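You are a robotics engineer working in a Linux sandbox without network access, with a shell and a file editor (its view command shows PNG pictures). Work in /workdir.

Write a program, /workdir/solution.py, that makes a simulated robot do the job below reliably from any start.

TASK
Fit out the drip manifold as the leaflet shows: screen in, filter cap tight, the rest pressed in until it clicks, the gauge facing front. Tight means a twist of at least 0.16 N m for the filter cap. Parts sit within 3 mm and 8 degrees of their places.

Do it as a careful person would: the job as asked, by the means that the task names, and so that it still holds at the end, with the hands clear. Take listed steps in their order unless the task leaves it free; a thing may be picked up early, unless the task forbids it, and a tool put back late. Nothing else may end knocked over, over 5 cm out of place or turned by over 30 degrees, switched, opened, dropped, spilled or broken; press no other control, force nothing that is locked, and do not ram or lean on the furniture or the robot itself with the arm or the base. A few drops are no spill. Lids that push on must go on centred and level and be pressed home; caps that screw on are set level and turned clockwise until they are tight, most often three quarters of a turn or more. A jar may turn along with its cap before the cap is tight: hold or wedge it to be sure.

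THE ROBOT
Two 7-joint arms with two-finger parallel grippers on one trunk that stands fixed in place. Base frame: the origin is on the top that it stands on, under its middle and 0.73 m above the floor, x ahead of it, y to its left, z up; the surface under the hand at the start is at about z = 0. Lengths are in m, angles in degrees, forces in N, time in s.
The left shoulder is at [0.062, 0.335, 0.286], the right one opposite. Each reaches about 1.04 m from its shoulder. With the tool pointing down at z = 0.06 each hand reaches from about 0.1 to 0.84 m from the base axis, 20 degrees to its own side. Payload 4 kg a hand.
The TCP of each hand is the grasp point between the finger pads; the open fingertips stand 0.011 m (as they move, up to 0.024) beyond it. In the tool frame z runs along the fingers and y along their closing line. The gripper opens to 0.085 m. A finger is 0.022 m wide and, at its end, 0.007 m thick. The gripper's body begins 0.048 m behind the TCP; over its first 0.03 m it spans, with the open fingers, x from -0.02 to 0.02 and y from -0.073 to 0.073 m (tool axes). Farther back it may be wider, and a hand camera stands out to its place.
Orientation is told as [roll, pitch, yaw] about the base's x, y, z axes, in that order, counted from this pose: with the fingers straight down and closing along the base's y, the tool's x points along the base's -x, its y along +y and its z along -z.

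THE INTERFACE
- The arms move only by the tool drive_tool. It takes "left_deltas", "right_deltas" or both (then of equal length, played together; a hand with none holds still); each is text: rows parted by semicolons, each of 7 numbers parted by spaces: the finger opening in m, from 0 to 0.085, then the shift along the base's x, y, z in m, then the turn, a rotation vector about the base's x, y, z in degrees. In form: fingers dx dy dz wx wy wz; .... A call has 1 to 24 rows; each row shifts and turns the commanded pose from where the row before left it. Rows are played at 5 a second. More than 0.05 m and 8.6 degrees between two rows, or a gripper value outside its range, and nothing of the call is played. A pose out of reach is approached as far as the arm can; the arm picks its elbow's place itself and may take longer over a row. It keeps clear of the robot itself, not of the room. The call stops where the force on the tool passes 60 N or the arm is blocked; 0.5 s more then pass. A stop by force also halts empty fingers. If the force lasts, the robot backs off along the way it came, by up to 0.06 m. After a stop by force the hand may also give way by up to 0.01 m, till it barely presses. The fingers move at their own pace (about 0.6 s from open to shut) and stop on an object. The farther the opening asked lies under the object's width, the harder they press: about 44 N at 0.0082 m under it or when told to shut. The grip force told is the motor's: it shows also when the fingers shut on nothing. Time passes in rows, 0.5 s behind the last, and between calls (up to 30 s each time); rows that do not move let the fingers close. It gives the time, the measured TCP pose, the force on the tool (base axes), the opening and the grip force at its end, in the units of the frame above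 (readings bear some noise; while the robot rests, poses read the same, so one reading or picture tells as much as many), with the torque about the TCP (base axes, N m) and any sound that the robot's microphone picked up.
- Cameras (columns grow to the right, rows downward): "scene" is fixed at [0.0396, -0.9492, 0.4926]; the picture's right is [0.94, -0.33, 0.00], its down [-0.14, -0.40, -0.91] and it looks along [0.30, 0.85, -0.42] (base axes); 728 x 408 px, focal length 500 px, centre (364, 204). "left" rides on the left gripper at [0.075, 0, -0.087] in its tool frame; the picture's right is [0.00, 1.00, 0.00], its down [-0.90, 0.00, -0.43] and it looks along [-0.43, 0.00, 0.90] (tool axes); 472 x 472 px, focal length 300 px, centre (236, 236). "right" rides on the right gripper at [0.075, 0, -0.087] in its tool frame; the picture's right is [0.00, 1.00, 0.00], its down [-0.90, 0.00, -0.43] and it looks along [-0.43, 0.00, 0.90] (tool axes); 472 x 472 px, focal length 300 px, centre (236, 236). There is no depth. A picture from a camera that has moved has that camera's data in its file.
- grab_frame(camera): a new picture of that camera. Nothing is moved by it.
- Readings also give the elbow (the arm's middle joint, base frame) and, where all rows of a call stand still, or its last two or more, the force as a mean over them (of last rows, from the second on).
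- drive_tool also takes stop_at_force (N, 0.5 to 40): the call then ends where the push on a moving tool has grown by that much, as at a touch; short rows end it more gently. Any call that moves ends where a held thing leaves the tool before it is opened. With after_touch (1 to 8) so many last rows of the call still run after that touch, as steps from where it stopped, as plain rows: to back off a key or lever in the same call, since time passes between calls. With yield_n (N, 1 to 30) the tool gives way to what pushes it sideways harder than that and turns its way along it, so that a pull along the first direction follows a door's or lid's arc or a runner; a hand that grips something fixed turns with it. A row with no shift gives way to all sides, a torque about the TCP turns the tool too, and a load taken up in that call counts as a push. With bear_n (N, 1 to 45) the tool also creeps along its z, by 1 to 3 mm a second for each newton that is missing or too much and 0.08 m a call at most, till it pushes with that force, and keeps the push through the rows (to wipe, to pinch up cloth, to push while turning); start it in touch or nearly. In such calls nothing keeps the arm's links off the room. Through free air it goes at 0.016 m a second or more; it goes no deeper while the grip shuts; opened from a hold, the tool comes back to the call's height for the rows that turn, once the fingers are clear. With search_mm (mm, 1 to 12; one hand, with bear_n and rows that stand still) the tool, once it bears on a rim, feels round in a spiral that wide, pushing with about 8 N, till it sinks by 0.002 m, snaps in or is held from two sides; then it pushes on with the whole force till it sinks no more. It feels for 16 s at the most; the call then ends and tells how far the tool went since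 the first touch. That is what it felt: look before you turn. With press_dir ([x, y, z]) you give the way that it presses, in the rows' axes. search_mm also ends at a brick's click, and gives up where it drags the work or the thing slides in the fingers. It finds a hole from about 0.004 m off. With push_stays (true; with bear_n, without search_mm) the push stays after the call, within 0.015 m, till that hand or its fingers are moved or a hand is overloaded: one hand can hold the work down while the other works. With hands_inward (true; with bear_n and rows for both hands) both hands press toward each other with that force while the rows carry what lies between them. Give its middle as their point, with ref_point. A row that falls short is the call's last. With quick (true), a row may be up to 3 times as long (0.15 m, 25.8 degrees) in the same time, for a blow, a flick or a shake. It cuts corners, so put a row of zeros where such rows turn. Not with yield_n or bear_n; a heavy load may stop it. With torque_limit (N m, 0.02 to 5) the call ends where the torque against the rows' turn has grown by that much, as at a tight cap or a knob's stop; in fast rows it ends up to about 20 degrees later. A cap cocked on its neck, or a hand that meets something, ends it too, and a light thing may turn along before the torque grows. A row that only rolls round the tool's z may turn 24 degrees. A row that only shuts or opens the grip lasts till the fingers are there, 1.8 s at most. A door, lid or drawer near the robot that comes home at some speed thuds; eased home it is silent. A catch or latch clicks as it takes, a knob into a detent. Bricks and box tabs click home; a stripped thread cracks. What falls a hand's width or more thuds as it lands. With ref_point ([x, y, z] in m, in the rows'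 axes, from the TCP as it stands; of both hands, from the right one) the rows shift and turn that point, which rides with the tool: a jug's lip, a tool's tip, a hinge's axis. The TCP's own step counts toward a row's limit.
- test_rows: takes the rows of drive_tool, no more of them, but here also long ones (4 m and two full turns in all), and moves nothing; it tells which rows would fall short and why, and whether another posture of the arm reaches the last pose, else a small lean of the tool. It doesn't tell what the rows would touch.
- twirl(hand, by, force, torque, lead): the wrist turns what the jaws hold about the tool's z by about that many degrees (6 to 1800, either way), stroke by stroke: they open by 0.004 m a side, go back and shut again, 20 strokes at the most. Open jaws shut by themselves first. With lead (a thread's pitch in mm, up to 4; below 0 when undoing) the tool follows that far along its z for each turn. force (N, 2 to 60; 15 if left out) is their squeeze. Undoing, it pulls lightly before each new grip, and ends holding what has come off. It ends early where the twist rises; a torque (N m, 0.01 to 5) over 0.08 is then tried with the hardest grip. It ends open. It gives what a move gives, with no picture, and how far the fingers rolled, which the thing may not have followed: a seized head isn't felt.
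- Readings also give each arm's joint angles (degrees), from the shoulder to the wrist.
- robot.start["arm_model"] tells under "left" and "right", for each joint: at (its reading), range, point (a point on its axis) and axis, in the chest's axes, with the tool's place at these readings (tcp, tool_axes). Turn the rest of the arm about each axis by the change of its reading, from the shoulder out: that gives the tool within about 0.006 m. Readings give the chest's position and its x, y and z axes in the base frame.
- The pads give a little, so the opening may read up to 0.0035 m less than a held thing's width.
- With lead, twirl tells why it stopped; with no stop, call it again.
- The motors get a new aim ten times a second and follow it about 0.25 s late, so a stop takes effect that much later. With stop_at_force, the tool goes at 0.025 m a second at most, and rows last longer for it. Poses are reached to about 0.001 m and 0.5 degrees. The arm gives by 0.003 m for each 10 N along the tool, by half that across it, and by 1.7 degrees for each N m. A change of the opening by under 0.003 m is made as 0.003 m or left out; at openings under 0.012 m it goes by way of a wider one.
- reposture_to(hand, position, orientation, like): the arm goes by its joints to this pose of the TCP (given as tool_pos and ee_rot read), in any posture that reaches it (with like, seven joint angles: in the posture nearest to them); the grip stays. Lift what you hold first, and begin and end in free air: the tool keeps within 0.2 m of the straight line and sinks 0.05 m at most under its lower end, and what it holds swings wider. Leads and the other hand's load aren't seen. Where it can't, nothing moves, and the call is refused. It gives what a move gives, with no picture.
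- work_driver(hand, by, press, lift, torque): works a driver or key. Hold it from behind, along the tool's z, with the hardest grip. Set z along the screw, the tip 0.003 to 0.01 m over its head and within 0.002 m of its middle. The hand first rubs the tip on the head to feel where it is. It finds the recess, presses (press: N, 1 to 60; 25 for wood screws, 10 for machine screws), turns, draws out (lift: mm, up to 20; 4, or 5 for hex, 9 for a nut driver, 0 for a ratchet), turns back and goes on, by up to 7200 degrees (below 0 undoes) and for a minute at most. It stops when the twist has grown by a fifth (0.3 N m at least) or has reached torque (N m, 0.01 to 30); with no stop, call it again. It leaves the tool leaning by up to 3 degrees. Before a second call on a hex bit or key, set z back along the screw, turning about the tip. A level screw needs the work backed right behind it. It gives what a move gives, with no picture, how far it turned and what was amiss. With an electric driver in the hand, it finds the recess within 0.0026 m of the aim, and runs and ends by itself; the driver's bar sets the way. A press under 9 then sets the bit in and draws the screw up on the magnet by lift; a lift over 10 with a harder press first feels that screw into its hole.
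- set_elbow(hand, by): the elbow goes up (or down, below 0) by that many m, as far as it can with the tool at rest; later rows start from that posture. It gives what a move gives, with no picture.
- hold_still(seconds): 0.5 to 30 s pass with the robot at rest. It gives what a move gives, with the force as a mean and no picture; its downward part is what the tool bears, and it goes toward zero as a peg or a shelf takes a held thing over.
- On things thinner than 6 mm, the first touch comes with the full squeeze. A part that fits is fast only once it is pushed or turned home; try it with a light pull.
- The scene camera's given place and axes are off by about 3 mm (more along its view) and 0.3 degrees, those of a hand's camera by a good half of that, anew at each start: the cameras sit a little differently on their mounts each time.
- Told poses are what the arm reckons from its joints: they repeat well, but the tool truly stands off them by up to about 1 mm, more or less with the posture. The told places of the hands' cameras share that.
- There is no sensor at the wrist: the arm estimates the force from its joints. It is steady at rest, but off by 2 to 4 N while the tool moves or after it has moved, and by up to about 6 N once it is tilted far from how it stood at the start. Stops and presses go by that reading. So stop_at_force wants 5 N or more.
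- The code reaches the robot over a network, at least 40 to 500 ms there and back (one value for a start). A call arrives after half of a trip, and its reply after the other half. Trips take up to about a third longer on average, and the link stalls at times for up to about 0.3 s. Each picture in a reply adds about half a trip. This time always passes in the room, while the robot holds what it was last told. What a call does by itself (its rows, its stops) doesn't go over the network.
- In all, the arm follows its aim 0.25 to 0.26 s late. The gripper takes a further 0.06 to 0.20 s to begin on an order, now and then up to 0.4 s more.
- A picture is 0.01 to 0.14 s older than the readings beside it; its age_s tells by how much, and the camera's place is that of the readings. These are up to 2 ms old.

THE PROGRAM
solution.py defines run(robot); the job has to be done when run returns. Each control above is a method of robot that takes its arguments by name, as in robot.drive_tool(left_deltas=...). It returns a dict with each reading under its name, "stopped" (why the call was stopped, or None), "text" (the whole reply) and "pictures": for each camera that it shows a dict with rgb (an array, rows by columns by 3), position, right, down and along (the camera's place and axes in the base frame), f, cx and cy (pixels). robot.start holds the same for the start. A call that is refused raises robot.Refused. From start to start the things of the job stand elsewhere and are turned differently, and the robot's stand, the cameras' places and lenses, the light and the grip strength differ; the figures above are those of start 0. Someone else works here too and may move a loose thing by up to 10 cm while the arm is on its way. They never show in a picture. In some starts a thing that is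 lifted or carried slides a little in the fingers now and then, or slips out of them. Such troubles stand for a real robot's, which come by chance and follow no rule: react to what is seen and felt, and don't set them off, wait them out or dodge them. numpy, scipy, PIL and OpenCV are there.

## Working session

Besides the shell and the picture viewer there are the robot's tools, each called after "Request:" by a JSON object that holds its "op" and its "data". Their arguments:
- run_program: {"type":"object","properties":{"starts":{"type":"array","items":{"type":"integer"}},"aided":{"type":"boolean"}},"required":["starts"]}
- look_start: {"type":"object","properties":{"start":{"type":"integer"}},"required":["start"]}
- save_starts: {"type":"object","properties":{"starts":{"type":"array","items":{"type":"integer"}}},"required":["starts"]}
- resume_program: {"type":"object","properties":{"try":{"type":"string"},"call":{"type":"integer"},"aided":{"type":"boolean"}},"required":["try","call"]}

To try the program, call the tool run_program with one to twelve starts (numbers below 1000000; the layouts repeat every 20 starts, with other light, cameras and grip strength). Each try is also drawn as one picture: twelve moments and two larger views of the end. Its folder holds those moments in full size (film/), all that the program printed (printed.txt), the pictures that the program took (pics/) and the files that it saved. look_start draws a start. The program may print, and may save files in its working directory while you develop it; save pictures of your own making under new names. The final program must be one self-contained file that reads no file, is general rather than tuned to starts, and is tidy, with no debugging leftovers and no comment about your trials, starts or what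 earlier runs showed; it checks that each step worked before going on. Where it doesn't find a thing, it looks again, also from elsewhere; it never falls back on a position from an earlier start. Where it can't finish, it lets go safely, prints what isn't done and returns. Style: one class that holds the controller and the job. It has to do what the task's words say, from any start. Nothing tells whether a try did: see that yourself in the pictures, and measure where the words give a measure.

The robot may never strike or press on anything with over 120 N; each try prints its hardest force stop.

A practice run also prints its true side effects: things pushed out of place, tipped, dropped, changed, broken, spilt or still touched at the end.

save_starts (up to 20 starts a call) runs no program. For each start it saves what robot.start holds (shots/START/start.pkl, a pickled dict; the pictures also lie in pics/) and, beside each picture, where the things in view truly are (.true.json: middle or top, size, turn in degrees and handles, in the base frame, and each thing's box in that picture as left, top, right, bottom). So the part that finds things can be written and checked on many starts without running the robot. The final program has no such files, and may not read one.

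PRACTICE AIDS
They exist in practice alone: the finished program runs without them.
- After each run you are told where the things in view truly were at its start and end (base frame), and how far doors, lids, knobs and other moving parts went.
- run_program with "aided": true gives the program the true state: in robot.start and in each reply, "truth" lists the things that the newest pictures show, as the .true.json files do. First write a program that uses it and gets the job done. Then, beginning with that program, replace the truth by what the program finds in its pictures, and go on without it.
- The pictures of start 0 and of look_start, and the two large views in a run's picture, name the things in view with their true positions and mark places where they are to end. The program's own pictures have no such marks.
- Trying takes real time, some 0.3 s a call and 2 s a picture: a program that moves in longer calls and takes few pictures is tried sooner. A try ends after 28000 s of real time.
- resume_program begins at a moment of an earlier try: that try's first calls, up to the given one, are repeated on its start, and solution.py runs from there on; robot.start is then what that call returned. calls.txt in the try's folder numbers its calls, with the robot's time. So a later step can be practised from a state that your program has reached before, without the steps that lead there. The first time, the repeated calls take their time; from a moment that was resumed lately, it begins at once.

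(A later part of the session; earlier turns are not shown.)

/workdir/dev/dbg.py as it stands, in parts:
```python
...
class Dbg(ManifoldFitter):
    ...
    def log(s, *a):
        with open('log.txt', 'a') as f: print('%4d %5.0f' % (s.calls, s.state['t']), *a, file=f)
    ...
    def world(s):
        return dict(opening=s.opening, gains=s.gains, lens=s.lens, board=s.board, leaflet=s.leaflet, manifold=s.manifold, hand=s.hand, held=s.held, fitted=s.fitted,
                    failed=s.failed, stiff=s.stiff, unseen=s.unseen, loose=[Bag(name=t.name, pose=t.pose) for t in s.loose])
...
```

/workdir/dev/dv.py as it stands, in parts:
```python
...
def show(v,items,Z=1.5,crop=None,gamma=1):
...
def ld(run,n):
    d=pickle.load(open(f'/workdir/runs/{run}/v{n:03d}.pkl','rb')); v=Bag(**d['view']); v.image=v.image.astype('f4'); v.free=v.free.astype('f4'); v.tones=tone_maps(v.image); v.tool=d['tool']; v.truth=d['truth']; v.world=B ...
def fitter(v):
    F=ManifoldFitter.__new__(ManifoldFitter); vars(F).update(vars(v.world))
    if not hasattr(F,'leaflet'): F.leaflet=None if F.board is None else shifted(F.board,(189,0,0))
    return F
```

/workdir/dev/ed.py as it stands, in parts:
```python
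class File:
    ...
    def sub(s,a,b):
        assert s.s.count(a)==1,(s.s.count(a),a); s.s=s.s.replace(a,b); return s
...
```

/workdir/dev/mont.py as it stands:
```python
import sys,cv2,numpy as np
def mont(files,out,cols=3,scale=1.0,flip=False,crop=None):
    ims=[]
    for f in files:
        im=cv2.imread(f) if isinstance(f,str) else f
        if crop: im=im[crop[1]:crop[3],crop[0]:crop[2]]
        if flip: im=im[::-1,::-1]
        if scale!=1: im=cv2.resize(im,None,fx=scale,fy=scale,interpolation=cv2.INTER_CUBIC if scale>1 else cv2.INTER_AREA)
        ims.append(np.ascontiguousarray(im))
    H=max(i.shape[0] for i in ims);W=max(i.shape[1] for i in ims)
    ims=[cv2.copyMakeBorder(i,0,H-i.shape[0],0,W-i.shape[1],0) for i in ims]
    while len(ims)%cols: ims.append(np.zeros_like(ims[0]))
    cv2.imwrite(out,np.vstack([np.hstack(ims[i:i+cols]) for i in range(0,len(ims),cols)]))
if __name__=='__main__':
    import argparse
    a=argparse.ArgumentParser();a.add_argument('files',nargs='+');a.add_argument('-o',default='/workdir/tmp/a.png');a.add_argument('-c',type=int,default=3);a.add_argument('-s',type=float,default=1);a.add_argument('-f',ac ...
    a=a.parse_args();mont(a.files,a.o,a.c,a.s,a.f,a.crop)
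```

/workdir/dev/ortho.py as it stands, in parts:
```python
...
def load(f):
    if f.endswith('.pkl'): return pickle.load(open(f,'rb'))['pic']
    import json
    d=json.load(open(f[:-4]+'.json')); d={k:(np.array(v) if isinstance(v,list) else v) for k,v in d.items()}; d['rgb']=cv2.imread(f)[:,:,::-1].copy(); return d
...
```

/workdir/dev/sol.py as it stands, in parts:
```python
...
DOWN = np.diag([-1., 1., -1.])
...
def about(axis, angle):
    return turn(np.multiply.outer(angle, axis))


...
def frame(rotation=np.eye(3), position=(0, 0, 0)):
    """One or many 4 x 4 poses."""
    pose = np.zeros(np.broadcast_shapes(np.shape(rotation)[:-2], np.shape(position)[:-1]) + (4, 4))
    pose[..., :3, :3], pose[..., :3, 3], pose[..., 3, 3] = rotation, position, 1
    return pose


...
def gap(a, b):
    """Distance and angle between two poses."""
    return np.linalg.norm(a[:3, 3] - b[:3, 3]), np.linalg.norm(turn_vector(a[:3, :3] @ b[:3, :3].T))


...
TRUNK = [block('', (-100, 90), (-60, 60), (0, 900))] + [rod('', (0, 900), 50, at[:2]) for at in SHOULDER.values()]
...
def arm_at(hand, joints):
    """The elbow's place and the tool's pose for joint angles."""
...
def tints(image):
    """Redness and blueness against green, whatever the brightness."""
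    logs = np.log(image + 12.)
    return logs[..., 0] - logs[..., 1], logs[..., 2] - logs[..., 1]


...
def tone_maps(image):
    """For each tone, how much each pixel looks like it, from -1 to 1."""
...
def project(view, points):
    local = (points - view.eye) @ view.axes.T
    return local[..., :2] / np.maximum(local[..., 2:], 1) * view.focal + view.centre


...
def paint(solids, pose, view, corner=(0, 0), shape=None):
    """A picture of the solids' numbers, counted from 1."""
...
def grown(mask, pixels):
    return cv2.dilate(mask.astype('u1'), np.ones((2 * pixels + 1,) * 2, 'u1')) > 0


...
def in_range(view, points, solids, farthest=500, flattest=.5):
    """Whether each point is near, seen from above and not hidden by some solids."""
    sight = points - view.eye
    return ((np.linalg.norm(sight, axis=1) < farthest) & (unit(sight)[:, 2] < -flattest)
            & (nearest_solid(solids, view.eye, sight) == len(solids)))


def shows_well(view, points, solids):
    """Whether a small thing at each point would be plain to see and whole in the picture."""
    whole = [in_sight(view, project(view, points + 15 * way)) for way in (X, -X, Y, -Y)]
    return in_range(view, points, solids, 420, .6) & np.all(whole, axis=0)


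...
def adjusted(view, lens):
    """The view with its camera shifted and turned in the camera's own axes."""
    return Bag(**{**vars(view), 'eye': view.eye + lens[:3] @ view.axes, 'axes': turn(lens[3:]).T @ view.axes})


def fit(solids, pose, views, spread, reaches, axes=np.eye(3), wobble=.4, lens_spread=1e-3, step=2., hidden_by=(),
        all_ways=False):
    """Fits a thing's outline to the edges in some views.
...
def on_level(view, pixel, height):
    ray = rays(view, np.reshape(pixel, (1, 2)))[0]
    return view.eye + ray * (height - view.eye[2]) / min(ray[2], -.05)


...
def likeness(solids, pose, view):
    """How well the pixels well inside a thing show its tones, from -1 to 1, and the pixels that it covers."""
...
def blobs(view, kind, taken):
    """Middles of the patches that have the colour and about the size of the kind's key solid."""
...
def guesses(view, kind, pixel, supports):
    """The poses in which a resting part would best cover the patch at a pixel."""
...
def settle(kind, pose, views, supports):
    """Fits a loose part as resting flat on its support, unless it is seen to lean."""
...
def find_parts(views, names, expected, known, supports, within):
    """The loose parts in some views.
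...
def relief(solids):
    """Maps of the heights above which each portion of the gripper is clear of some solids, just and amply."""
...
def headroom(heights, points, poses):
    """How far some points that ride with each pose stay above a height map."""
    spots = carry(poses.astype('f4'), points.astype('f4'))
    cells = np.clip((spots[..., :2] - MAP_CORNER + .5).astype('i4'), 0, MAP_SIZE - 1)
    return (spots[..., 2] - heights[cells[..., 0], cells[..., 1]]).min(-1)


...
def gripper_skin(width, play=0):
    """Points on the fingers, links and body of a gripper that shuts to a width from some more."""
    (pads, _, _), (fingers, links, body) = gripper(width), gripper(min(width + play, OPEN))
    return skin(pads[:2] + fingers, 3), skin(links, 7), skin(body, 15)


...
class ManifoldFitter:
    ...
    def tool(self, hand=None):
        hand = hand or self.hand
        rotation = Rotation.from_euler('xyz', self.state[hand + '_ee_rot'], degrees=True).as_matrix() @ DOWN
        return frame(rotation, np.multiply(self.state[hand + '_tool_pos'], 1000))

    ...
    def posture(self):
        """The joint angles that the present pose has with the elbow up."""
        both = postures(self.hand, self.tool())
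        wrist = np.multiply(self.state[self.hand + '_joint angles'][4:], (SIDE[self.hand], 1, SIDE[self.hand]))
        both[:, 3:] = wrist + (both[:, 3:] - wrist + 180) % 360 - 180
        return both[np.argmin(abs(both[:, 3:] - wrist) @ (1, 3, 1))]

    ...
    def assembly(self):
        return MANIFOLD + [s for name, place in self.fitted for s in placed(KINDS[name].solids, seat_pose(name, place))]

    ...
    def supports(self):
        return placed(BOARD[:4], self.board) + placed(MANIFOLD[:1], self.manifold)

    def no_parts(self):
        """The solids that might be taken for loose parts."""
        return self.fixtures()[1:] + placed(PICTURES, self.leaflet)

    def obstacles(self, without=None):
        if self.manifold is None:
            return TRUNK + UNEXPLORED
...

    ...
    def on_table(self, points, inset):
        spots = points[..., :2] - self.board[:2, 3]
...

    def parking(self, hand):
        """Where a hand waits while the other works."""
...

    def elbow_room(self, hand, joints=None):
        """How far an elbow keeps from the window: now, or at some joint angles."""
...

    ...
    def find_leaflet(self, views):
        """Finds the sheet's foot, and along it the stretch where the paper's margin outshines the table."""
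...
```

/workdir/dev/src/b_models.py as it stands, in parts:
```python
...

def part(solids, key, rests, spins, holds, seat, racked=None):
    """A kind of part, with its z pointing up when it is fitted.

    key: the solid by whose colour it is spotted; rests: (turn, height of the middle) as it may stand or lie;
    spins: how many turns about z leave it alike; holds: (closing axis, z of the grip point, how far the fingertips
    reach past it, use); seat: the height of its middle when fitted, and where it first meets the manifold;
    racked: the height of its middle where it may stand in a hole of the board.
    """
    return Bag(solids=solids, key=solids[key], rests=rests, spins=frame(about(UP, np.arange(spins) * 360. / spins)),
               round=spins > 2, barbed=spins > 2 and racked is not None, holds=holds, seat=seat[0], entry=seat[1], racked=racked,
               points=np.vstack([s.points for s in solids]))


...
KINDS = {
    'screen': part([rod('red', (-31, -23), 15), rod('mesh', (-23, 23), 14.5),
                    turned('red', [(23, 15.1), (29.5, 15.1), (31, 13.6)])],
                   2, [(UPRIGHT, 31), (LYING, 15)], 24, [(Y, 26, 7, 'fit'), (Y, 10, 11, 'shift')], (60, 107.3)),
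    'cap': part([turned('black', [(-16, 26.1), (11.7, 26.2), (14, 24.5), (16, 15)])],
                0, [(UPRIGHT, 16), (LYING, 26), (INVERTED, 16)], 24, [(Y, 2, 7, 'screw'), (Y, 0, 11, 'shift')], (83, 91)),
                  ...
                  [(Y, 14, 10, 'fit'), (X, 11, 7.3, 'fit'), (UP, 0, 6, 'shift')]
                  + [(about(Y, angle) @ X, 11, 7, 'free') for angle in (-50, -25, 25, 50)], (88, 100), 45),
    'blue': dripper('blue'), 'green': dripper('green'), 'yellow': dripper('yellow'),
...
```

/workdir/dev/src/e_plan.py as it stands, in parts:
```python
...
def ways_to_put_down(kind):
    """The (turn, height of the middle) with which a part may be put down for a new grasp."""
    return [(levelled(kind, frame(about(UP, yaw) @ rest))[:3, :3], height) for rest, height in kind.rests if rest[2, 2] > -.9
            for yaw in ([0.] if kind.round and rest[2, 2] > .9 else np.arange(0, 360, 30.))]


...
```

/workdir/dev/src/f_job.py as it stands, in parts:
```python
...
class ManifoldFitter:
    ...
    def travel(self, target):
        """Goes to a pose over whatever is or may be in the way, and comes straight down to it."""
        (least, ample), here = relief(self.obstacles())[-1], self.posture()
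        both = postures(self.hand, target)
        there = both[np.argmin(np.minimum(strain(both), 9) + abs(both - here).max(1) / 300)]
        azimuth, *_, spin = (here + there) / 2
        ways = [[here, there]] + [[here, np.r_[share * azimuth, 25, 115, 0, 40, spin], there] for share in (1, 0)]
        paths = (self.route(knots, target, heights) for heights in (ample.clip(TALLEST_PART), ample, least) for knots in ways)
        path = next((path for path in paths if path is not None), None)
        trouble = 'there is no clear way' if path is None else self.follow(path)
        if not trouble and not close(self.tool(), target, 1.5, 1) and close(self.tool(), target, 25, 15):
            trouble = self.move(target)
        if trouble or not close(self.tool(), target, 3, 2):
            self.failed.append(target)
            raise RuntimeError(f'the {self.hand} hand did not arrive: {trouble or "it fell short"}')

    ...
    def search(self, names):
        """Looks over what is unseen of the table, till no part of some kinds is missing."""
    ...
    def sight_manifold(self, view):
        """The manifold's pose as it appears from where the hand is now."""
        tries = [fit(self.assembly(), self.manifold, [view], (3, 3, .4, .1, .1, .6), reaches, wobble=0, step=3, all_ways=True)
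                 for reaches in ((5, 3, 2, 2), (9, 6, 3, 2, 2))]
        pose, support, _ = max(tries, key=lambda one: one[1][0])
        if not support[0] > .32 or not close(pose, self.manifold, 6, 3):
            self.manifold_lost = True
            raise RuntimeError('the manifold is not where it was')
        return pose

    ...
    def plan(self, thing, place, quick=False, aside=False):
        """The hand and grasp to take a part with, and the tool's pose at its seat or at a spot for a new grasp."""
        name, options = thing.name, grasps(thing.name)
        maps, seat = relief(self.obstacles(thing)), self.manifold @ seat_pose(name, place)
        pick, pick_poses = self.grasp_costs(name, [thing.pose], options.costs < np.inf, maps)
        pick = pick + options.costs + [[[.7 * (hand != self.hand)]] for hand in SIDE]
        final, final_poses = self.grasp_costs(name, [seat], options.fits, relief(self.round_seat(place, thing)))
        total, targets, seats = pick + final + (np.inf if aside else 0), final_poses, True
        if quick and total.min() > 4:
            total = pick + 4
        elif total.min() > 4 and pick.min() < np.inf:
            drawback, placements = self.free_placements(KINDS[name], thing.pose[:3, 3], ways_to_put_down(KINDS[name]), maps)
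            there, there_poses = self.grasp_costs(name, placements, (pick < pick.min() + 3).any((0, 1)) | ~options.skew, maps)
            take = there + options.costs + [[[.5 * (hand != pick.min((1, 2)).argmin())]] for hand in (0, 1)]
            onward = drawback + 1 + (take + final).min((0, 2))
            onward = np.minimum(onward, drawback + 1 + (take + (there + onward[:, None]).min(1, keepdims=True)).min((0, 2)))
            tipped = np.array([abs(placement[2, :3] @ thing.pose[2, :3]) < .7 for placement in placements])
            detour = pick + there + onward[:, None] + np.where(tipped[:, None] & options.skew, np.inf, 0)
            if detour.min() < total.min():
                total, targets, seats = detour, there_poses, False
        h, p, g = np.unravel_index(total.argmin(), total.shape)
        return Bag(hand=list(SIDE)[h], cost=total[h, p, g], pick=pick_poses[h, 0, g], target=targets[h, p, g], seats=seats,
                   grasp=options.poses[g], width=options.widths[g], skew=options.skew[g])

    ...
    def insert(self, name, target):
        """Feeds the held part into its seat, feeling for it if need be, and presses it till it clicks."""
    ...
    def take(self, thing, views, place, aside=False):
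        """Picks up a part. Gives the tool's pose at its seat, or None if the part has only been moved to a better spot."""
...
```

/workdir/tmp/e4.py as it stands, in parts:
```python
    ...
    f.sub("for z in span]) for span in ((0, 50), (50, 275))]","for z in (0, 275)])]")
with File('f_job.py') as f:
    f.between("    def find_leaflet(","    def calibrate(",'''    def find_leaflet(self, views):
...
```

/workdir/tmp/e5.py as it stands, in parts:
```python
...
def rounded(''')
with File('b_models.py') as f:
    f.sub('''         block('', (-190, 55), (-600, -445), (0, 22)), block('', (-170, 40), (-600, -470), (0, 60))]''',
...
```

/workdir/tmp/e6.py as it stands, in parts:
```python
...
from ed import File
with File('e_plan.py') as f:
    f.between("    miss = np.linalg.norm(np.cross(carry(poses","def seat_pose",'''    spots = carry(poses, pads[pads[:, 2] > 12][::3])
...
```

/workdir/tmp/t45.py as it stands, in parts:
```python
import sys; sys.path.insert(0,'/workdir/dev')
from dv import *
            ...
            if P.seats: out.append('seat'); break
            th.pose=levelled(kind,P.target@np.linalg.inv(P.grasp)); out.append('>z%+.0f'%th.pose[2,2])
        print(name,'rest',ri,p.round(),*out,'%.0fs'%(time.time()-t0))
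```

```bash
cd /workdir; cat > tmp/e7.py <<'E'
import sys; sys.path.insert(0,'/workdir/dev')
from ed import File
with File('b_models.py') as f:
    f.sub("holds, seat, racked=None):","holds, seat, racked=None, topples=()):")
    f.sub('''    racked: the height of its middle where it may stand in a hole of the board.
''','''    racked: the height of its middle where it may stand in a hole of the board; topples: (turn, height of the middle)
    from which it falls onto its handier side when it is let go.
''')
    f.sub("entry=seat[1], racked=racked,\n               points","entry=seat[1], racked=racked,\n               topples=list(topples), points")
    f.sub("(88, 100), 45),","(88, 100), 45, [(about(X, 12), 32)]),")
with File('e_plan.py') as f:
    f.sub("for rest, height in kind.rests if rest[2, 2] > -.9\n","for rest, height in kind.rests + kind.topples if rest[2, 2] > -.9\n")
with File('f_job.py') as f:
    f.sub('''            onward = drawback + 1 + (take + final).min((0, 2))
''','''            topples = (placements[:, 2, 2] > .9) & bool(KINDS[name].topples)
            take[:, topples] = np.inf
            onward = drawback + 1 + np.where(topples, 8, (take + final).min((0, 2)))
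''')
E
python3 tmp/e7.py; python3 dev/build.py; sed -i "s/th.pose=levelled(kind,P.target@np.linalg.inv(P.grasp)); out.append('>z%+.0f'%th.pose\[2,2\])/th.pose=levelled(kind,P.target@np.linalg.inv(P.grasp)); out.append('>z%+.0f'%th.pose[2,2])\n            if name=='gauge' and th.pose[2,2]>.9: th.pose=frame(th.pose[:3,:3]@about(X,78),np.r_[th.pose[:2,3]-25*th.pose[:2,1],18])/" tmp/t45.py; (python3 tmp/t45.py 1 024_start4 17 handle 4 | grep "rest 2" > tmp/o1.txt & python3 tmp/t45.py 2 024_start4 17 gauge 4; wait); cat tmp/o1.txt; grep -v "set_e\|note$" runs/024_start14/log.txt | grep "STEP\|SETBACK\|searched\|shove\|thud\|travel fail" | cut -c1-150 | head -50
```

```text
gauge rest 0 [ 419. -297.] l3.5 >z+0 l1.2 seat 4s
gauge rest 0 [372.  79.] r2.3 seat 0s
gauge rest 0 [465. 176.] l2.7 >z+0 r1.9 seat 3s
gauge rest 0 [328. 342.] l3.8 >z+0 r1.9 seat 3s
gauge rest 1 [434. -20.] l12.6 >z+0 r11.8 >z+1 r2.2 seat 6s
gauge rest 1 [312. 348.] l14.0 >z+0 r12.2 >z+1 r1.2 seat 5s
gauge rest 1 [290. 408.] l13.5 >z+0 r12.2 >z+1 r1.2 seat 5s
gauge rest 1 [405. -45.] l12.7 >z+0 r11.7 >z+1 r1.7 seat 5s
handle rest 2 [427.  37.] l7.4 >z+0 l3.3 >z+1 l0.2 seat 9s
handle rest 2 [421. 176.] INF 4s
handle rest 2 [232. 271.] INF 4s
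handle rest 2 [199. 314.] l8.4 >z+0 l3.6 >z+1 l0.4 seat 9s
  93   183   travel failed the left hand did not arrive: there is no clear way to [420.  519.8 250. ] gap [468.8 150.6] q [-78.  17.  38. 132.   4.  6
  94   185   travel failed the left hand did not arrive: there is no clear way to [420.  519.8 250. ] gap [468.9 150.6] q [-106.   15.    5.  131.   1
  94   185   travel failed the left hand did not arrive: there is no clear way to [420.  519.8 250. ] gap [468.9 150.6] q [-106.   15.    5.  131.   1
  96   187   travel failed the left hand did not arrive: there is no clear way to [420.  519.8 250. ] gap [475.6 151.1] q [-107.   14.    6.  132.   1
  96   187   travel failed the left hand did not arrive: there is no clear way to [653.1 520.4 176.2] gap [698.3 120.2] q [-107.   14.    6.  132.   1
  96   187   travel failed the left hand did not arrive: there is no clear way to [420.  519.8 250. ] gap [475.6 151.1] q [-107.   14.    6.  132.   1
  96   187   travel failed the left hand did not arrive: there is no clear way to [420.  519.8 250. ] gap [475.6 151.1] q [-107.   14.    6.  132.   1
  96   187   travel failed the left hand did not arrive: there is no clear way to [420.  519.8 250. ] gap [475.6 151.1] q [-107.   14.    6.  132.   1
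  96   187   travel failed the left hand did not arrive: there is no clear way to [420.  519.8 250. ] gap [475.6 151.1] q [-107.   14.    6.  132.   1
  96   187   travel failed the left hand did not arrive: there is no clear way to [420.  519.8 250. ] gap [475.6 151.1] q [-107.   14.    6.  132.   1
  96   187   travel failed the left hand did not arrive: there is no clear way to [645.  561.2 176.2] gap [696.5 109.2] q [-107.   14.    6.  132.   1
  96   187   travel failed the left hand did not arrive: there is no clear way to [420.  519.8 250. ] gap [475.6 151.1] q [-107.   14.    6.  132.   1
  96   187   travel failed the left hand did not arrive: there is no clear way to [368.8 609.3 185.6] gap [444.9 136.7] q [-107.   14.    6.  132.   1
  96   187   travel failed the left hand did not arrive: there is no clear way to [611.8 613.9 189.4] gap [676.3  79.6] q [-107.   14.    6.  132.   1
  96   187   travel failed the left hand did not arrive: there is no clear way to [420.  519.8 250. ] gap [475.6 151.1] q [-107.   14.    6.  132.   1
  96   187   travel failed the left hand did not arrive: there is no clear way to [420.  519.8 250. ] gap [475.6 151.1] q [-107.   14.    6.  132.   1
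  96   187   travel failed the left hand did not arrive: there is no clear way to [420.  519.8 250. ] gap [475.6 151.1] q [-107.   14.    6.  132.   1
  96   187   travel failed the left hand did not arrive: there is no clear way to [420.  519.8 250. ] gap [475.6 151.1] q [-107.   14.    6.  132.   1
  96   187   travel failed the left hand did not arrive: there is no clear way to [420.  519.8 250. ] gap [475.6 151.1] q [-107.   14.    6.  132.   1
  96   187   travel failed the left hand did not arrive: there is no clear way to [658.2 558.8 176.2] gap [709.1  81.6] q [-107.   14.    6.  132.   1
  96   187   travel failed the left hand did not arrive: there is no clear way to [420.  519.8 250. ] gap [475.6 151.1] q [-107.   14.    6.  132.   1
  96   187   travel failed the left hand did not arrive: there is no clear way to [420.  519.8 250. ] gap [475.6 151.1] q [-107.   14.    6.  132.   1
  96   187   travel failed the left hand did not arrive: there is no clear way to [420.  519.8 250. ] gap [475.6 151.1] q [-107.   14.    6.  132.   1
  96   187   travel failed the left hand did not arrive: there is no clear way to [420.  519.8 250. ] gap [475.6 151.1] q [-107.   14.    6.  132.   1
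  96   187   travel failed the left hand did not arrive: there is no clear way to [153.9 590.8 140.5] gap [249.8 105.1] q [-107.   14.    6.  132.   1
  96   187   travel failed the left hand did not arrive: there is no clear way to [385.5 605.1 168.1] gap [458.2 135.5] q [-107.   14.    6.  132.   1
  96   187   travel failed the left hand did not arrive: there is no clear way to [420.  519.8 250. ] gap [475.6 151.1] q [-107.   14.    6.  132.   1
  96   187   travel failed the left hand did not arrive: there is no clear way to [626.1 606.  185.6] gap [688.  179.9] q [-107.   14.    6.  132.   1
  96   187   travel failed the left hand did not arrive: there is no clear way to [420.  519.8 250. ] gap [475.6 151.1] q [-107.   14.    6.  132.   1
  96   187   travel failed the left hand did not arrive: there is no clear way to [637.5 586.3 176.2] gap [694.2  81.6] q [-107.   14.    6.  132.   1
  96   187   travel failed the left hand did not arrive: there is no clear way to [170.2 603.  140.5] gap [270.1 105.1] q [-107.   14.    6.  132.   1
  96   187   travel failed the left hand did not arrive: there is no clear way to [420.  519.8 250. ] gap [475.6 151.1] q [-107.   14.    6.  132.   1
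  96   187   travel failed the left hand did not arrive: there is no clear way to [420.  519.8 250. ] gap [475.6 151.1] q [-107.   14.    6.  132.   1
  96   187   travel failed the left hand did not arrive: there is no clear way to [420.  519.8 250. ] gap [475.6 151.1] q [-107.   14.    6.  132.   1
  96   187   travel failed the left hand did not arrive: there is no clear way to [420.  519.8 250. ] gap [475.6 151.1] q [-107.   14.    6.  132.   1
 132   246   searched ['yellow'] 0
 149   283 STEP screen (-78, 0)
 172   328 STEP cap (-78, 0)
 207   472 STEP handle (-140, 0)
 259   578 STEP gauge (-12, 0)
 279   612 STEP yellow (62, 35)
 279   612   searched ['yellow'] 0
 298   646   searched [] 1065
 317   680 STEP blue (100, 35)
 356   751 STEP green (138, 35)
 363   762   SETBACK RuntimeError: the green was no longer where it had been seen
 383   797 STEP stopper (176, 35)
 396   825   SETBACK RuntimeError: the manifold is not where it was
 439   905   searched [] 753
 474   964 STEP blue (62, -35)
```

```bash
cd /workdir; awk '$1>=86 && $1<=102' runs/024_start14/log.txt | cut -c1-330 | awk 'NR<=9 || NR>44' | head -24; awk '$1>=383 && $1<=400' runs/024_start14/log.txt | grep -v "set_e" | cut -c1-200
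```

```text
  86   170   v26 note
  87   171       set_e r {'by': 0.3} p [ 140.7 -153.3  163.4] F [-0.9, -1.0, -0.4] w 85.1 g 0 ['right hand out of reach, approached as far as the arm can: row 1']
  90   180   v27 note
  92   182   v28 note
  93   183       set_e l {'by': 0.3} p [-34.3 443.9 162.8] F [2.4, 0.4, 1.1] w 85.1 g 0 ['left hand out of reach, approached as far as the arm can: row 1']
  93   183   travel failed the left hand did not arrive: there is no clear way to [420.  519.8 250. ] gap [468.8 150.6] q [-78.  17.  38. 132.   4.  61.  26.] want [[28.0, 17.0, 98.0, 0.0, 66.0, 88.0], [28.0, 17.0, 98.0, -180.0, -66.0, -92.0]]
  94   185       set_e l {'by': 0.3} p [-34.4 443.8 162.8] F [0.1, -1.0, 1.3] w 85.1 g 0 ['left hand out of reach, approached as far as the arm can: row 1']
  94   185   travel failed the left hand did not arrive: there is no clear way to [420.  519.8 250. ] gap [468.9 150.6] q [-106.   15.    5.  131.   10.   62.   14.] want [[28.0, 17.0, 98.0, 0.0, 66.0, 88.0], [28.0, 17.0, 98.0, -180.0, -66.0, -92.0]]
  94   185   travel failed the left hand did not arrive: there is no clear way to [420.  519.8 250. ] gap [468.9 150.6] q [-106.   15.    5.  131.   10.   62.   14.] want [[28.0, 17.0, 98.0, 0.0, 66.0, 88.0], [28.0, 17.0, 98.0, -180.0, -66.0, -92.0]]
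 383   797 STEP stopper (176, 35)
 387   804   v99 note sto[ 310 -217   17] gre[ 299 -174   18] sto[ 455 -126   17] yel[ 311 -342   19]
 387   804   plan stopper [ 309.9 -216.6   17.2] axis [10.  0.  0.] t0.89 e0.92 TRUE-est [ 2.1 -1.4 -0.2] tilt 90 | left cost 3.4 w 16  lean 38 52 seats 0.3s
 391   816       drive l {'stop_at_force': 9} p [ 325.6 -217.5   37.3] F [0.3, 0.4, -0.5] w 29.6 g 0 []
 393   818   v100 picked w 15.7 g 38 q [ 42.  79. -39.  30.   6.  97. 120.]
 396   825   v101 line fit [-0.4  0.4  4.1] 1deg s1.00 TRUE-est [ 0.1 -0.9  1.7] tilt 1 corr None z 85.4 q [ 29.  67.  -9.  52. -30.  97. -44.]
 396   825   SETBACK RuntimeError: the manifold is not where it was
 399   833       drive l {'stop_at_force': 7} p [ 437.2 -218.2   39.1] F [0.3, 1.2, 4.7] w 15.7 g 38 []
```

```bash
cd /workdir; cat > tmp/t55.py <<'E'
import sys; sys.path.insert(0,'/workdir/dev')
from dv import *
v=ld('024_start14',28); F=fitter(v); F.hand='left'
def setst(h,T,q):
    F.state.update({h+'_tool_pos':T[:3,3]/1000,h+'_ee_rot':Rotation.from_matrix(T[:3,:3]@DOWN).as_euler('xyz',degrees=True),h+'_width':.085,h+'_joint angles':q})
F.state={}; setst('left',v.tool,[-107,14,6,132,10,62,14]); setst('right',F.parking('right'),[0]*7); print(v.tool.round(2),F.posture())
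(least,ample)=relief(F.obstacles())[-1]; here=F.posture(); there=np.array([28.,17,98,0,66,88])
joints=np.linspace(here,there,12); path=arm_at('left',joints)[1]; pts=np.vstack([c[::4] for c in gripper_skin(85)])
print(np.c_[path[:,:3,3],headroom(least,pts,path),F.elbow_room('left',joints)].round())
v=ld('024_start14',101); F=fitter(v)
for r in ((5, 3, 2, 2), (9, 6, 3, 2, 2)):
    p,s,_=fit(F.assembly(), F.manifold, [v], (3, 3, .4, .1, .1, .6), r, wobble=0, step=3, all_ways=True); print(gap(p,F.manifold),s, fit(F.assembly(), F.manifold, [v], (3, 3, .4, .1, .1, .6), r, wobble=0, step=3)[1])
mont([show(v,[(F.assembly(),p)],1.6)],'tmp/a.png',1)
E
python3 tmp/t55.py
```

```text
[[  0.     1.     0.   -34.3 ]
 [  0.87  -0.    -0.5  443.7 ]
 [ -0.5    0.01  -0.87 163.  ]
 [  0.     0.     0.     1.  ]] [109.64  15.06 131.06  10.59  62.79  12.55]
[[ -34.  444.  163.  144.  182.]
 [ -20.  481.  165.  144.  177.]
 [   3.  515.  168. -450.  173.]
 [  33.  546.  172. -635.  172.]
 [  70.  571.  178. -625.  172.]
 [ 112.  590.  184. -611.  175.]
 [ 160.  601.  192. -677.  179.]
 [ 211.  604.  200. -665.  185.]
 [ 263.  597.  210.  189.  193.]
 [ 316.  581.  221.  201.  203.]
 [ 367.  555.  233.  211.  214.]
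 [ 415.  519.  246.  222.  227.]]
(np.float64(7.390913482696067), np.float64(3.7186419708003737)) [0.35] [0.4]
(np.float64(8.161617901691956), np.float64(0.5409420892107781)) [0.24] [0.6]
```

View /workdir/tmp/a.png

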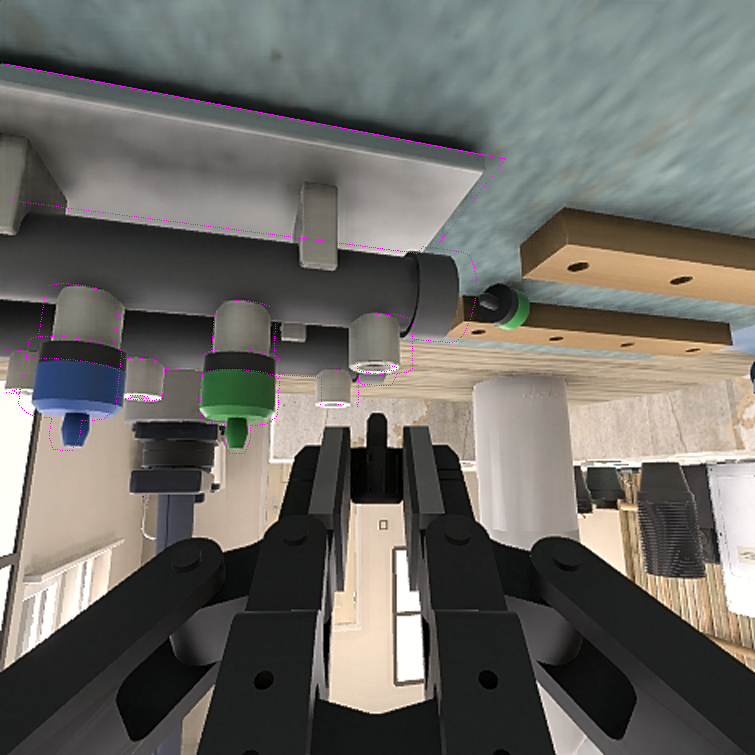

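```bash
cd /workdir; cat > tmp/e8.py <<'E'
import sys; sys.path.insert(0,'/workdir/dev')
from ed import File
with File('f_job.py') as f:
    f.sub('''        ways = [[here, there]] + [[here, np.r_[share * azimuth, 25, 115, 0, 40, spin], there] for share in (1, 0)]
''','''        detours = [np.r_[share * azimuth, 25, 115, 0, 40, spin] for share in (1, 0)] + [np.r_[there[0], here[1:]], np.r_[here[0], there[1:]]]
        ways = [[here, there]] + [[here, detour, there] for detour in detours]
''')
    f.sub("for reaches in ((5, 3, 2, 2), (9, 6, 3, 2, 2))]","for reaches in ((3, 2, 2, 2), (5, 3, 2, 2), (9, 6, 3, 2, 2))]")
E
python3 tmp/e8.py; python3 dev/build.py; cat > tmp/t56.py <<'E'
import sys,re; sys.path.insert(0,'/workdir/dev')
from dv import *
R=[]
for run in sorted(glob.glob('runs/024*')):
    for l in open(run+'/log.txt'):
        m=re.search(r' v(\d+) line',l)
        if not m: continue
        v=ld(run[5:],int(m[1])); F=fitter(v); k=KINDS[F.held.name]
        v.free*=~grown(paint(k.solids,v.tool@np.linalg.inv(F.held.grasp),v),3); row=[]
        for r in ((3,2,2,2),(5, 3, 2, 2), (9, 6, 3, 2, 2)):
            p,s,_=fit(F.assembly(), F.manifold, [v], (3, 3, .4, .1, .1, .6), r, wobble=0, step=3, all_ways=True); row+= [s[0],gap(p,F.manifold)[0]]
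        R.append(row); row=np.array(row)
        if row[::2].max()<.5 or row[1::2][row[::2].argmax()]>2.5: print(run[9:],m[1],F.held.name,row.round(2),'eye z %.0f'%v.eye[2])
R=np.array(R); print(len(R),np.percentile(R[:,::2].max(1),[0,5,25,50]))
E
python3 tmp/t56.py > tmp/o1.txt & python3 tmp/t32.py 024_start14 'yellow dripper' 1 70 | cut -c1-170 | head -8;  grep "note.*yel" runs/024_start14/log.txt | head -12 | cut -c1-170; wait; cat tmp/o1.txt
```

```text
1 6 9.8 s [((311, -292, 18), 1.0, 90), ((455, -234, 18), 15.0, 90)] tool [ 350. -428.  264.]
57 211 483.0 s [((312, -343, 18), -4.0, 91), ((484, -344, 18), 11.0, 91)] tool [254. 430. 109.]
 298   646   v78 note sto[ 312 -218   17] gre[ 300 -175   18] blu[ 386 -269   19] yel[ 487 -347   10] sto[ 456 -128   17] yel[ 308 -347   10]
 302   651   v80 note yel[ 484 -344   19] blu[ 386 -269   19]
 322   686   v84 note sto[ 312 -218   17] gre[ 301 -175   18] blu[ 387 -269   19] yel[ 312 -344   19] sto[ 457 -128   17]
 340   723   v87 note blu[ 454 -257   18] yel[ 311 -342   19] sto[ 310 -215   17] sto[ 455 -125   17]
 387   804   v99 note sto[ 310 -217   17] gre[ 299 -174   18] sto[ 455 -126   17] yel[ 311 -342   19]
 439   905   v113 note yel[ 312 -344   19] sto[ 457 -129   17] sto[ 447 -218   23] gre[ 300 -175   19]
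 566  1136   v141 note sto[ 451 -218   17] yel[ 312 -343   19]
 598  1198   v149 note yel[ 312 -343   18]
 615  1236   v152 note yel[ 455 -258   18]
start1 71 blue [0.6  2.74 0.6  2.74 0.6  2.74] eye z 120
start10 65 blue [0.45 1.1  0.45 1.04 0.45 1.01] eye z 100
start10 109 yellow [0.47 2.58 0.46 2.57 0.43 1.98] eye z 100
start13 76 blue [0.49 1.05 0.44 1.34 0.45 1.34] eye z 119
start15 57 green [0.59 2.73 0.6  2.74 0.58 2.74] eye z 101
start15 64 stopper [0.6  2.9  0.6  2.9  0.6  2.91] eye z 103
start17 25 cap [0.83 3.41 0.84 3.41 0.84 3.41] eye z 207
start17 39 gauge [0.88 3.02 0.88 3.02 0.88 3.02] eye z 229
start17 55 yellow [0.53 3.1  0.53 3.11 0.53 3.1 ] eye z 103
start17 59 blue [0.85 2.94 0.85 2.94 0.85 2.94] eye z 205
start17 63 green [0.91 2.91 0.91 2.9  0.91 2.9 ] eye z 204
start17 74 blue [0.43 2.63 0.48 2.59 0.51 2.6 ] eye z 118
start17 92 yellow [0.91 3.24 0.93 3.24 0.91 3.24] eye z 225
start19 87 green [0.49 1.65 0.59 2.6  0.58 2.6 ] eye z 116
start4 126 yellow [0.47 0.97 0.49 1.86 0.49 1.85] eye z 100
start8 71 stopper [0.62 2.65 0.62 2.64 0.62 2.65] eye z 102
start8 98 stopper [0.4  2.49 0.48 2.79 0.52 2.84] eye z 117
157 [0.45 0.53 0.62 0.73]
```

```bash
cd /workdir; cat > tmp/t57.py <<'E'
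import sys; sys.path.insert(0,'/workdir/dev')
from dv import *
ims=[]
for run,n in (('024_start14',1),('024_start14',2),('024_start14',80),('024_start10',1)):
    v=ld(run,n); t=[t for t in v.truth if t['name']=='yellow dripper'][0]; c=project(v,np.array(t['centre'])*1000)
    crop=lambda im: cv2.resize(cv2.getRectSubPix(im,(60,60),tuple(map(float,c))),None,fx=5,fy=5,interpolation=cv2.INTER_NEAREST)
    ims.append((crop(v.image[:,:,::-1].clip(0,255).astype('u1')),crop(cv2.cvtColor(((v.tones['yellow']+1)*127).astype('u1'),cv2.COLOR_GRAY2BGR))))
    p=cv2.getRectSubPix(v.image,(24,24),tuple(map(float,c))).reshape(-1,3); r,b=tints(p); m=b<-.3; print(run,n,v.hand,np.median(p[m],0),np.percentile(r[m],[10,50,90]),np.percentile(b[m],[10,50,90]))
mont([a for a,b in ims]+[b for a,b in ims],'tmp/a.png',4)
E
python3 tmp/t57.py
```

```text
024_start14 1 right [168.42 130.03  48.85] [0.16 0.23 0.24] [-1.15 -0.9  -0.43]
024_start14 2 right [188.4  152.27  63.7 ] [0.15 0.21 0.23] [-0.98 -0.69 -0.39]
numpy/_core/fromnumeric.py:3860: RuntimeWarning: Mean of empty slice.
  return _methods._mean(a, axis=axis, dtype=dtype,
numpy/_core/_methods.py:136: RuntimeWarning: invalid value encountered in divide
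  ret = um.true_divide(
Traceback (most recent call last):
  File "/workdir/tmp/t57.py", line 8, in <module>
    p=cv2.getRectSubPix(v.image,(24,24),tuple(map(float,c))).reshape(-1,3); r,b=tints(p); m=b<-.3; print(run,n,v.hand,np.median(p[m],0),np.percentile(r[m],[10,50,90]),np.percentile(b[m],[10,50,90]))
                                                                                                                                        ~~~~~~~~~~~~~^^^^^^^^^^^^^^^^^
IndexError: index -1 is out of bounds for axis 0 with size 0
```

View /workdir/tmp/a.png

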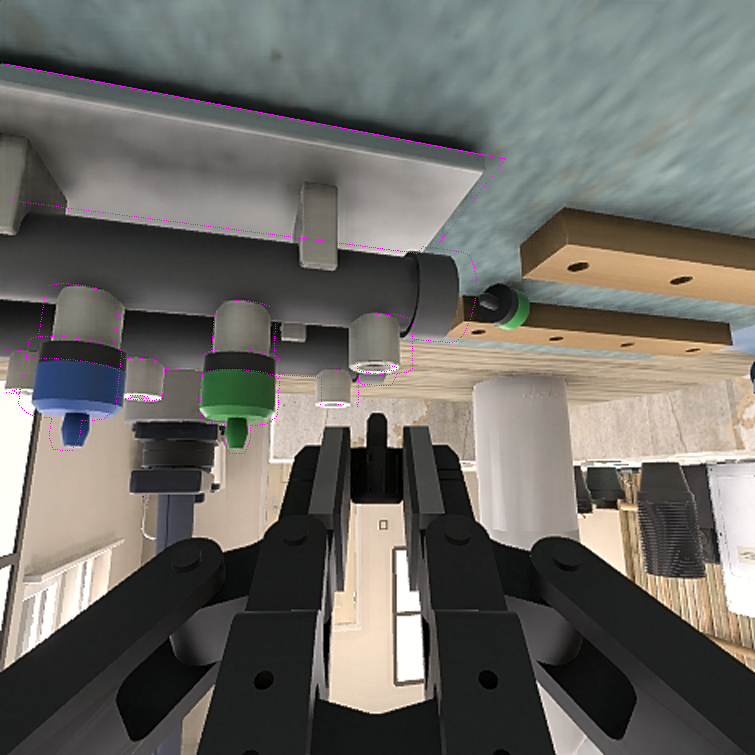

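```bash
cd /workdir; sed -i "s/t=\[t for t in v.truth if t\['name'\]=='yellow dripper'\]\[0\]; c=/t=min([t for t in v.truth if t['name']=='yellow dripper'],key=lambda t:np.linalg.norm(project(v,np.array(t['centre'])*1000)-236)); c=/" tmp/t57.py; python3 tmp/t57.py 2>&1 | tail -5
```

```text
024_start14 1 right [168.42 130.03  48.85] [0.16 0.23 0.24] [-1.15 -0.9  -0.43]
024_start14 2 right [188.4  152.27  63.7 ] [0.15 0.21 0.23] [-0.98 -0.69 -0.39]
024_start14 80 right [220.63 171.45  52.64] [0.2  0.23 0.25] [-1.24 -0.94 -0.59]
024_start10 1 right [174.86 138.15  52.25] [0.19 0.22 0.27] [-1.16 -0.84 -0.45]
```

View /workdir/tmp/a.png

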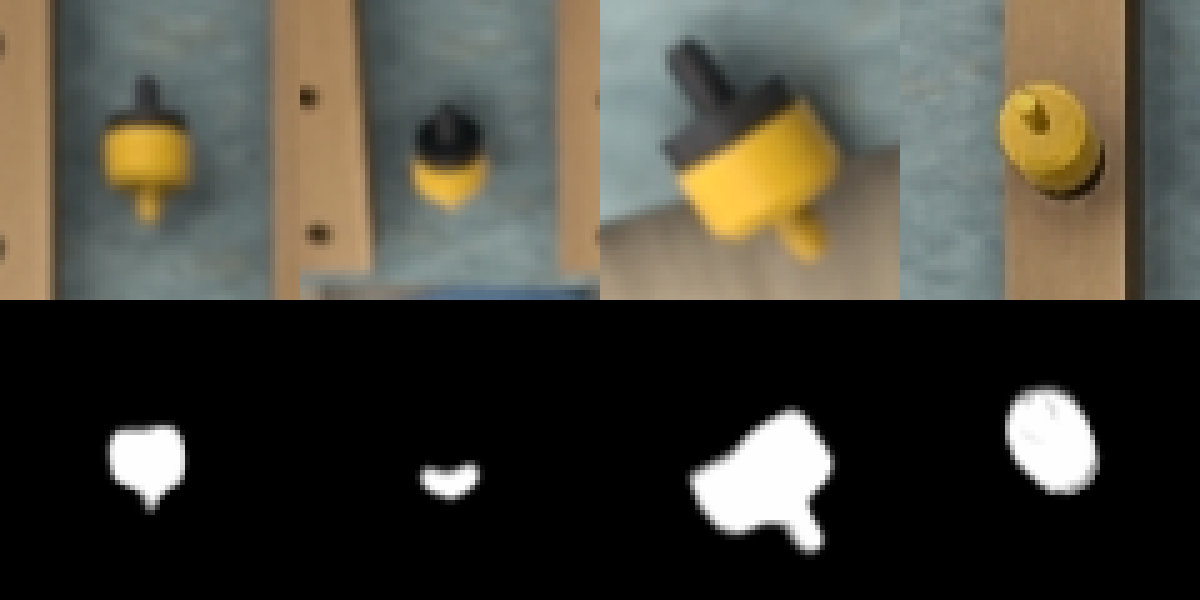

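```bash
cd /workdir; cat > tmp/t58.py <<'E'
import sys; sys.path.insert(0,'/workdir/dev')
from dv import *
run=sys.argv[1]; name=sys.argv[2]; kind=KINDS[name]
for ns in sys.argv[3:]:
    ns=list(map(int,ns.split(','))); V=[ld(run,n) for n in ns]; F=fitter(ld(run,max(ns[-1],10))); known=F.no_parts(); S=F.supports()
    for v in V:
        mask=grown(paint(known,frame(),v),2)
        for px in blobs(v,kind,mask):
            G=guesses(v,kind,px,S); print(ns,'blob',on_level(v,px,20).round(),len(G),in_range(v,on_level(v,px,20)[None],TRUNK))
            for g in G[:3]:
                pose,e=settle(kind,g,V,S); print('    ',pose[:3,3].round(1),pose[:3,2].round(1),'edge',e,'tone',np.array([likeness(kind.solids,pose,o)[0] for o in V]))
E
head -12 runs/024_start14/log.txt | grep note | cut -c1-200;  python3 tmp/t58.py 024_start14 yellow 1,2,3 11 12
```

```text
  14    19   v5 note gre[ 404 -210   18] gre[ 305 -166   18] sto[ 312 -218   17] blu[ 448 -276   19] sto[ 454 -125   22]
  24    40   v9 note cap[284 431  25] gau[395 341  47] scr[378 434  40] han[191 455   8]
  26    44   v10 note sto[ 456 -127   17]
  30    57   v11 note blu[ 446 -276   18] gre[ 402 -209   18]
  34    66   v12 note
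  38    74   v13 note sto[ 313 -218   17] gre[ 307 -165   19]
  41    80   v14 note gau[394 340  47] scr[377 433  40]
[1, 2, 3] blob [ 454. -237.   20.] 0 [ True]
[1, 2, 3] blob [ 312. -295.   20.] 0 [ True]
[1, 2, 3] blob [ 460. -241.   20.] 0 [ True]
[1, 2, 3] blob [ 310. -302.   20.] 0 [ True]
[11] blob [ 458. -236.   20.] 0 [ True]
```

```bash
cd /workdir; cat > tmp/t59.py <<'E'
# single-view detection statistics over logged runs:  t59.py TAG [kinds]
import sys; sys.path.insert(0,'/workdir/dev')
from dv import *
from multiprocessing import Pool
cv2.setNumThreads(1)
NM={'screen':'filter screen','cap':'filter cap','handle':'valve handle','gauge':'pressure gauge','stopper':'black stopper'}
names=sys.argv[2].split(',') if len(sys.argv)>2 else list(KINDS)
def job(run):
    W=ld(run,11); F=fitter(W); F.fitted=[]; out=[]; gains={}
    if not hasattr(W.world,'leaflet') or run=='024_start10':
        F.find_leaflet([ld(run,n) for n in (1,2,3)])
    for n in range(1,12):
        v=ld(run,n)
        if v.world.fitted or v.world.held or v.truth is None: continue
        if run=='024_start18' and v.hand=='left':
            v.image=(v.image*np.array([1.13,.91,.78],'f4')); v.tones=tone_maps(v.image)
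        if not v.world.lens[v.hand].any(): v=adjusted(v,F.lens[v.hand])
        known=F.no_parts(); found=find_parts([v],names,[],known,F.supports(),lambda p:F.on_table(p,0)); used=set()
        for name in names:
            for t in v.truth:
                if t['name']!=NM.get(name,name+' dripper'): continue
                p=np.array(t['centre'])*1000; m=[i for i,f in enumerate(found) if f.name==name and np.linalg.norm(f.pose[:3,3]-p)<18]; used|=set(m)
                if shows_well(v,p[None],known+TRUNK)[0]: out.append((run,n,name,'ok' if m else 'miss',p.round(),np.linalg.norm(p-v.eye),found[m[0]].tone if m else 0,found[m[0]].edge if m else 0,np.linalg.norm((found[m[0]].pose[:3,3]-p)[:2]) if m else 0))
        out+=[(run,n,f.name,'false',f.pose[:3,3].round(),0,f.tone,f.edge,0) for i,f in enumerate(found) if i not in used]
    return out
runs=[r for r in sorted(os.listdir('runs')) if r[:3] in('024','022','020','019') and os.path.exists(f'runs/{r}/v012.pkl')]
runs=list({r[4:]:r for r in runs}.values())
with Pool(2) as P: R=sum(P.map(job,runs,1),[])
pickle.dump(R,open(f'tmp/det_{sys.argv[1]}.pkl','wb'))
for name in names:
    ok=[r for r in R if r[2]==name and r[3]=='ok']; print(name,[sum(r[2]==name and r[3]==k for r in R) for k in('ok','miss','false')],'tone',np.percentile([r[6] for r in ok],[5,25,50]),'edge',np.percentile([r[7] for r in ok],[5,25,50]),'err',np.percentile([r[8] for r in ok],[50,90]))
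from collections import Counter
print('miss',Counter((r[0][4:],r[2]) for r in R if r[3]=='miss').most_common(14)); print('false',[(r[0][4:],r[1],r[2],r[4].tolist()) for r in R if r[3]=='false'][:14])
E
time python3 tmp/t59.py base
```

```text
screen [18, 4, 7] tone [0.74 0.8  0.96] edge [0.72 0.83 0.87] err [0.66 1.02]
cap [22, 0, 0] tone [0.75 0.82 0.87] edge [0.87 0.93 0.97] err [0.96 1.62]
handle [33, 0, 0] tone [0.82 0.93 0.95] edge [0.66 0.78 0.86] err [2.41 8.22]
gauge [49, 0, 0] tone [0.51 0.7  0.8 ] edge [0.65 0.72 0.79] err [1.08 3.39]
blue [71, 3, 0] tone [0.64 0.71 0.78] edge [0.7  0.76 0.85] err [0.99 2.11]
green [94, 2, 0] tone [0.55 0.69 0.76] edge [0.8  0.9  0.94] err [1.22 2.21]
yellow [69, 17, 0] tone [0.63 0.7  0.75] edge [0.81 0.88 0.92] err [1.12 2.32]
stopper [99, 4, 12] tone [0.67 0.77 0.87] edge [0.78 0.95 0.99] err [1.29 2.5 ]
miss [(('start14', 'yellow'), 4), (('start13', 'stopper'), 2), (('start15', 'yellow'), 2), (('start0', 'yellow'), 1), (('start0', 'screen'), 1), (('start2', 'yellow'), 1), (('start3', 'yellow'), 1), (('start5', 'yellow'), 1), (('start5', 'green'), 1), (('start5', 'screen'), 1), (('start1', 'blue'), 1), (('start1', 'stopper'), 1), (('start20', 'yellow'), 1), (('start20', 'screen'), 1)]
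false [('start0', 3, 'screen', [400.0, 320.0, 26.0]), ('start3', 2, 'stopper', [351.0, 58.0, 27.0]), ('start3', 3, 'screen', [417.0, 318.0, 24.0]), ('start5', 8, 'stopper', [169.0, -248.0, 8.0]), ('start20', 3, 'screen', [401.0, 319.0, 26.0]), ('start20', 10, 'stopper', [710.0, 535.0, 8.0]), ('start4', 11, 'screen', [359.0, 441.0, 24.0]), ('start6', 5, 'stopper', [409.0, 395.0, 32.0]), ('start7', 3, 'screen', [403.0, 320.0, 24.0]), ('start7', 7, 'screen', [407.0, 355.0, 25.0]), ('start9', 5, 'stopper', [341.0, -177.0, 18.0]), ('start10', 3, 'stopper', [275.0, -205.0, 17.0]), ('start13', 3, 'stopper', [295.0, -197.0, 17.0]), ('start8', 7, 'screen', [410.0, 409.0, 24.0])]
real	1m26.537s
user	2m49.957s
sys	0m0.584s
```

```bash
cd /workdir; cat > tmp/t60.py <<'E'
import sys; sys.path.insert(0,'/workdir/dev')
from dv import *
R=pickle.load(open(f'tmp/det_{sys.argv[1]}.pkl','rb')); ims=[]
for r in [r for r in R if r[3]==sys.argv[2] and r[2] in sys.argv[3].split(',')][:28]:
    v=ld(r[0],r[1]); c=project(v,r[4]); w=int(sys.argv[4]) if len(sys.argv)>4 else 50
    crop=lambda im: cv2.resize(cv2.getRectSubPix(im,(w,w),tuple(map(float,c))),(180,180),interpolation=cv2.INTER_NEAREST)
    a=crop(v.image[:,:,::-1].clip(0,255).astype('u1')); k=KINDS[r[2]].key.tone
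    b=crop(((np.stack([v.tones['black'],v.tones[k],v.tones[k]],-1)+1)*127).astype('u1')); cv2.putText(b,f'{r[0][9:]}:{r[1]} {r[2]} {r[5]:.0f}',(2,12),0,.45,(255,255,255),1)
    ims.append(np.hstack([a,b]))
mont(ims,'tmp/a.png',4)
E
python3 tmp/t60.py base miss yellow,blue,green,stopper
```

```text
(no output)
```

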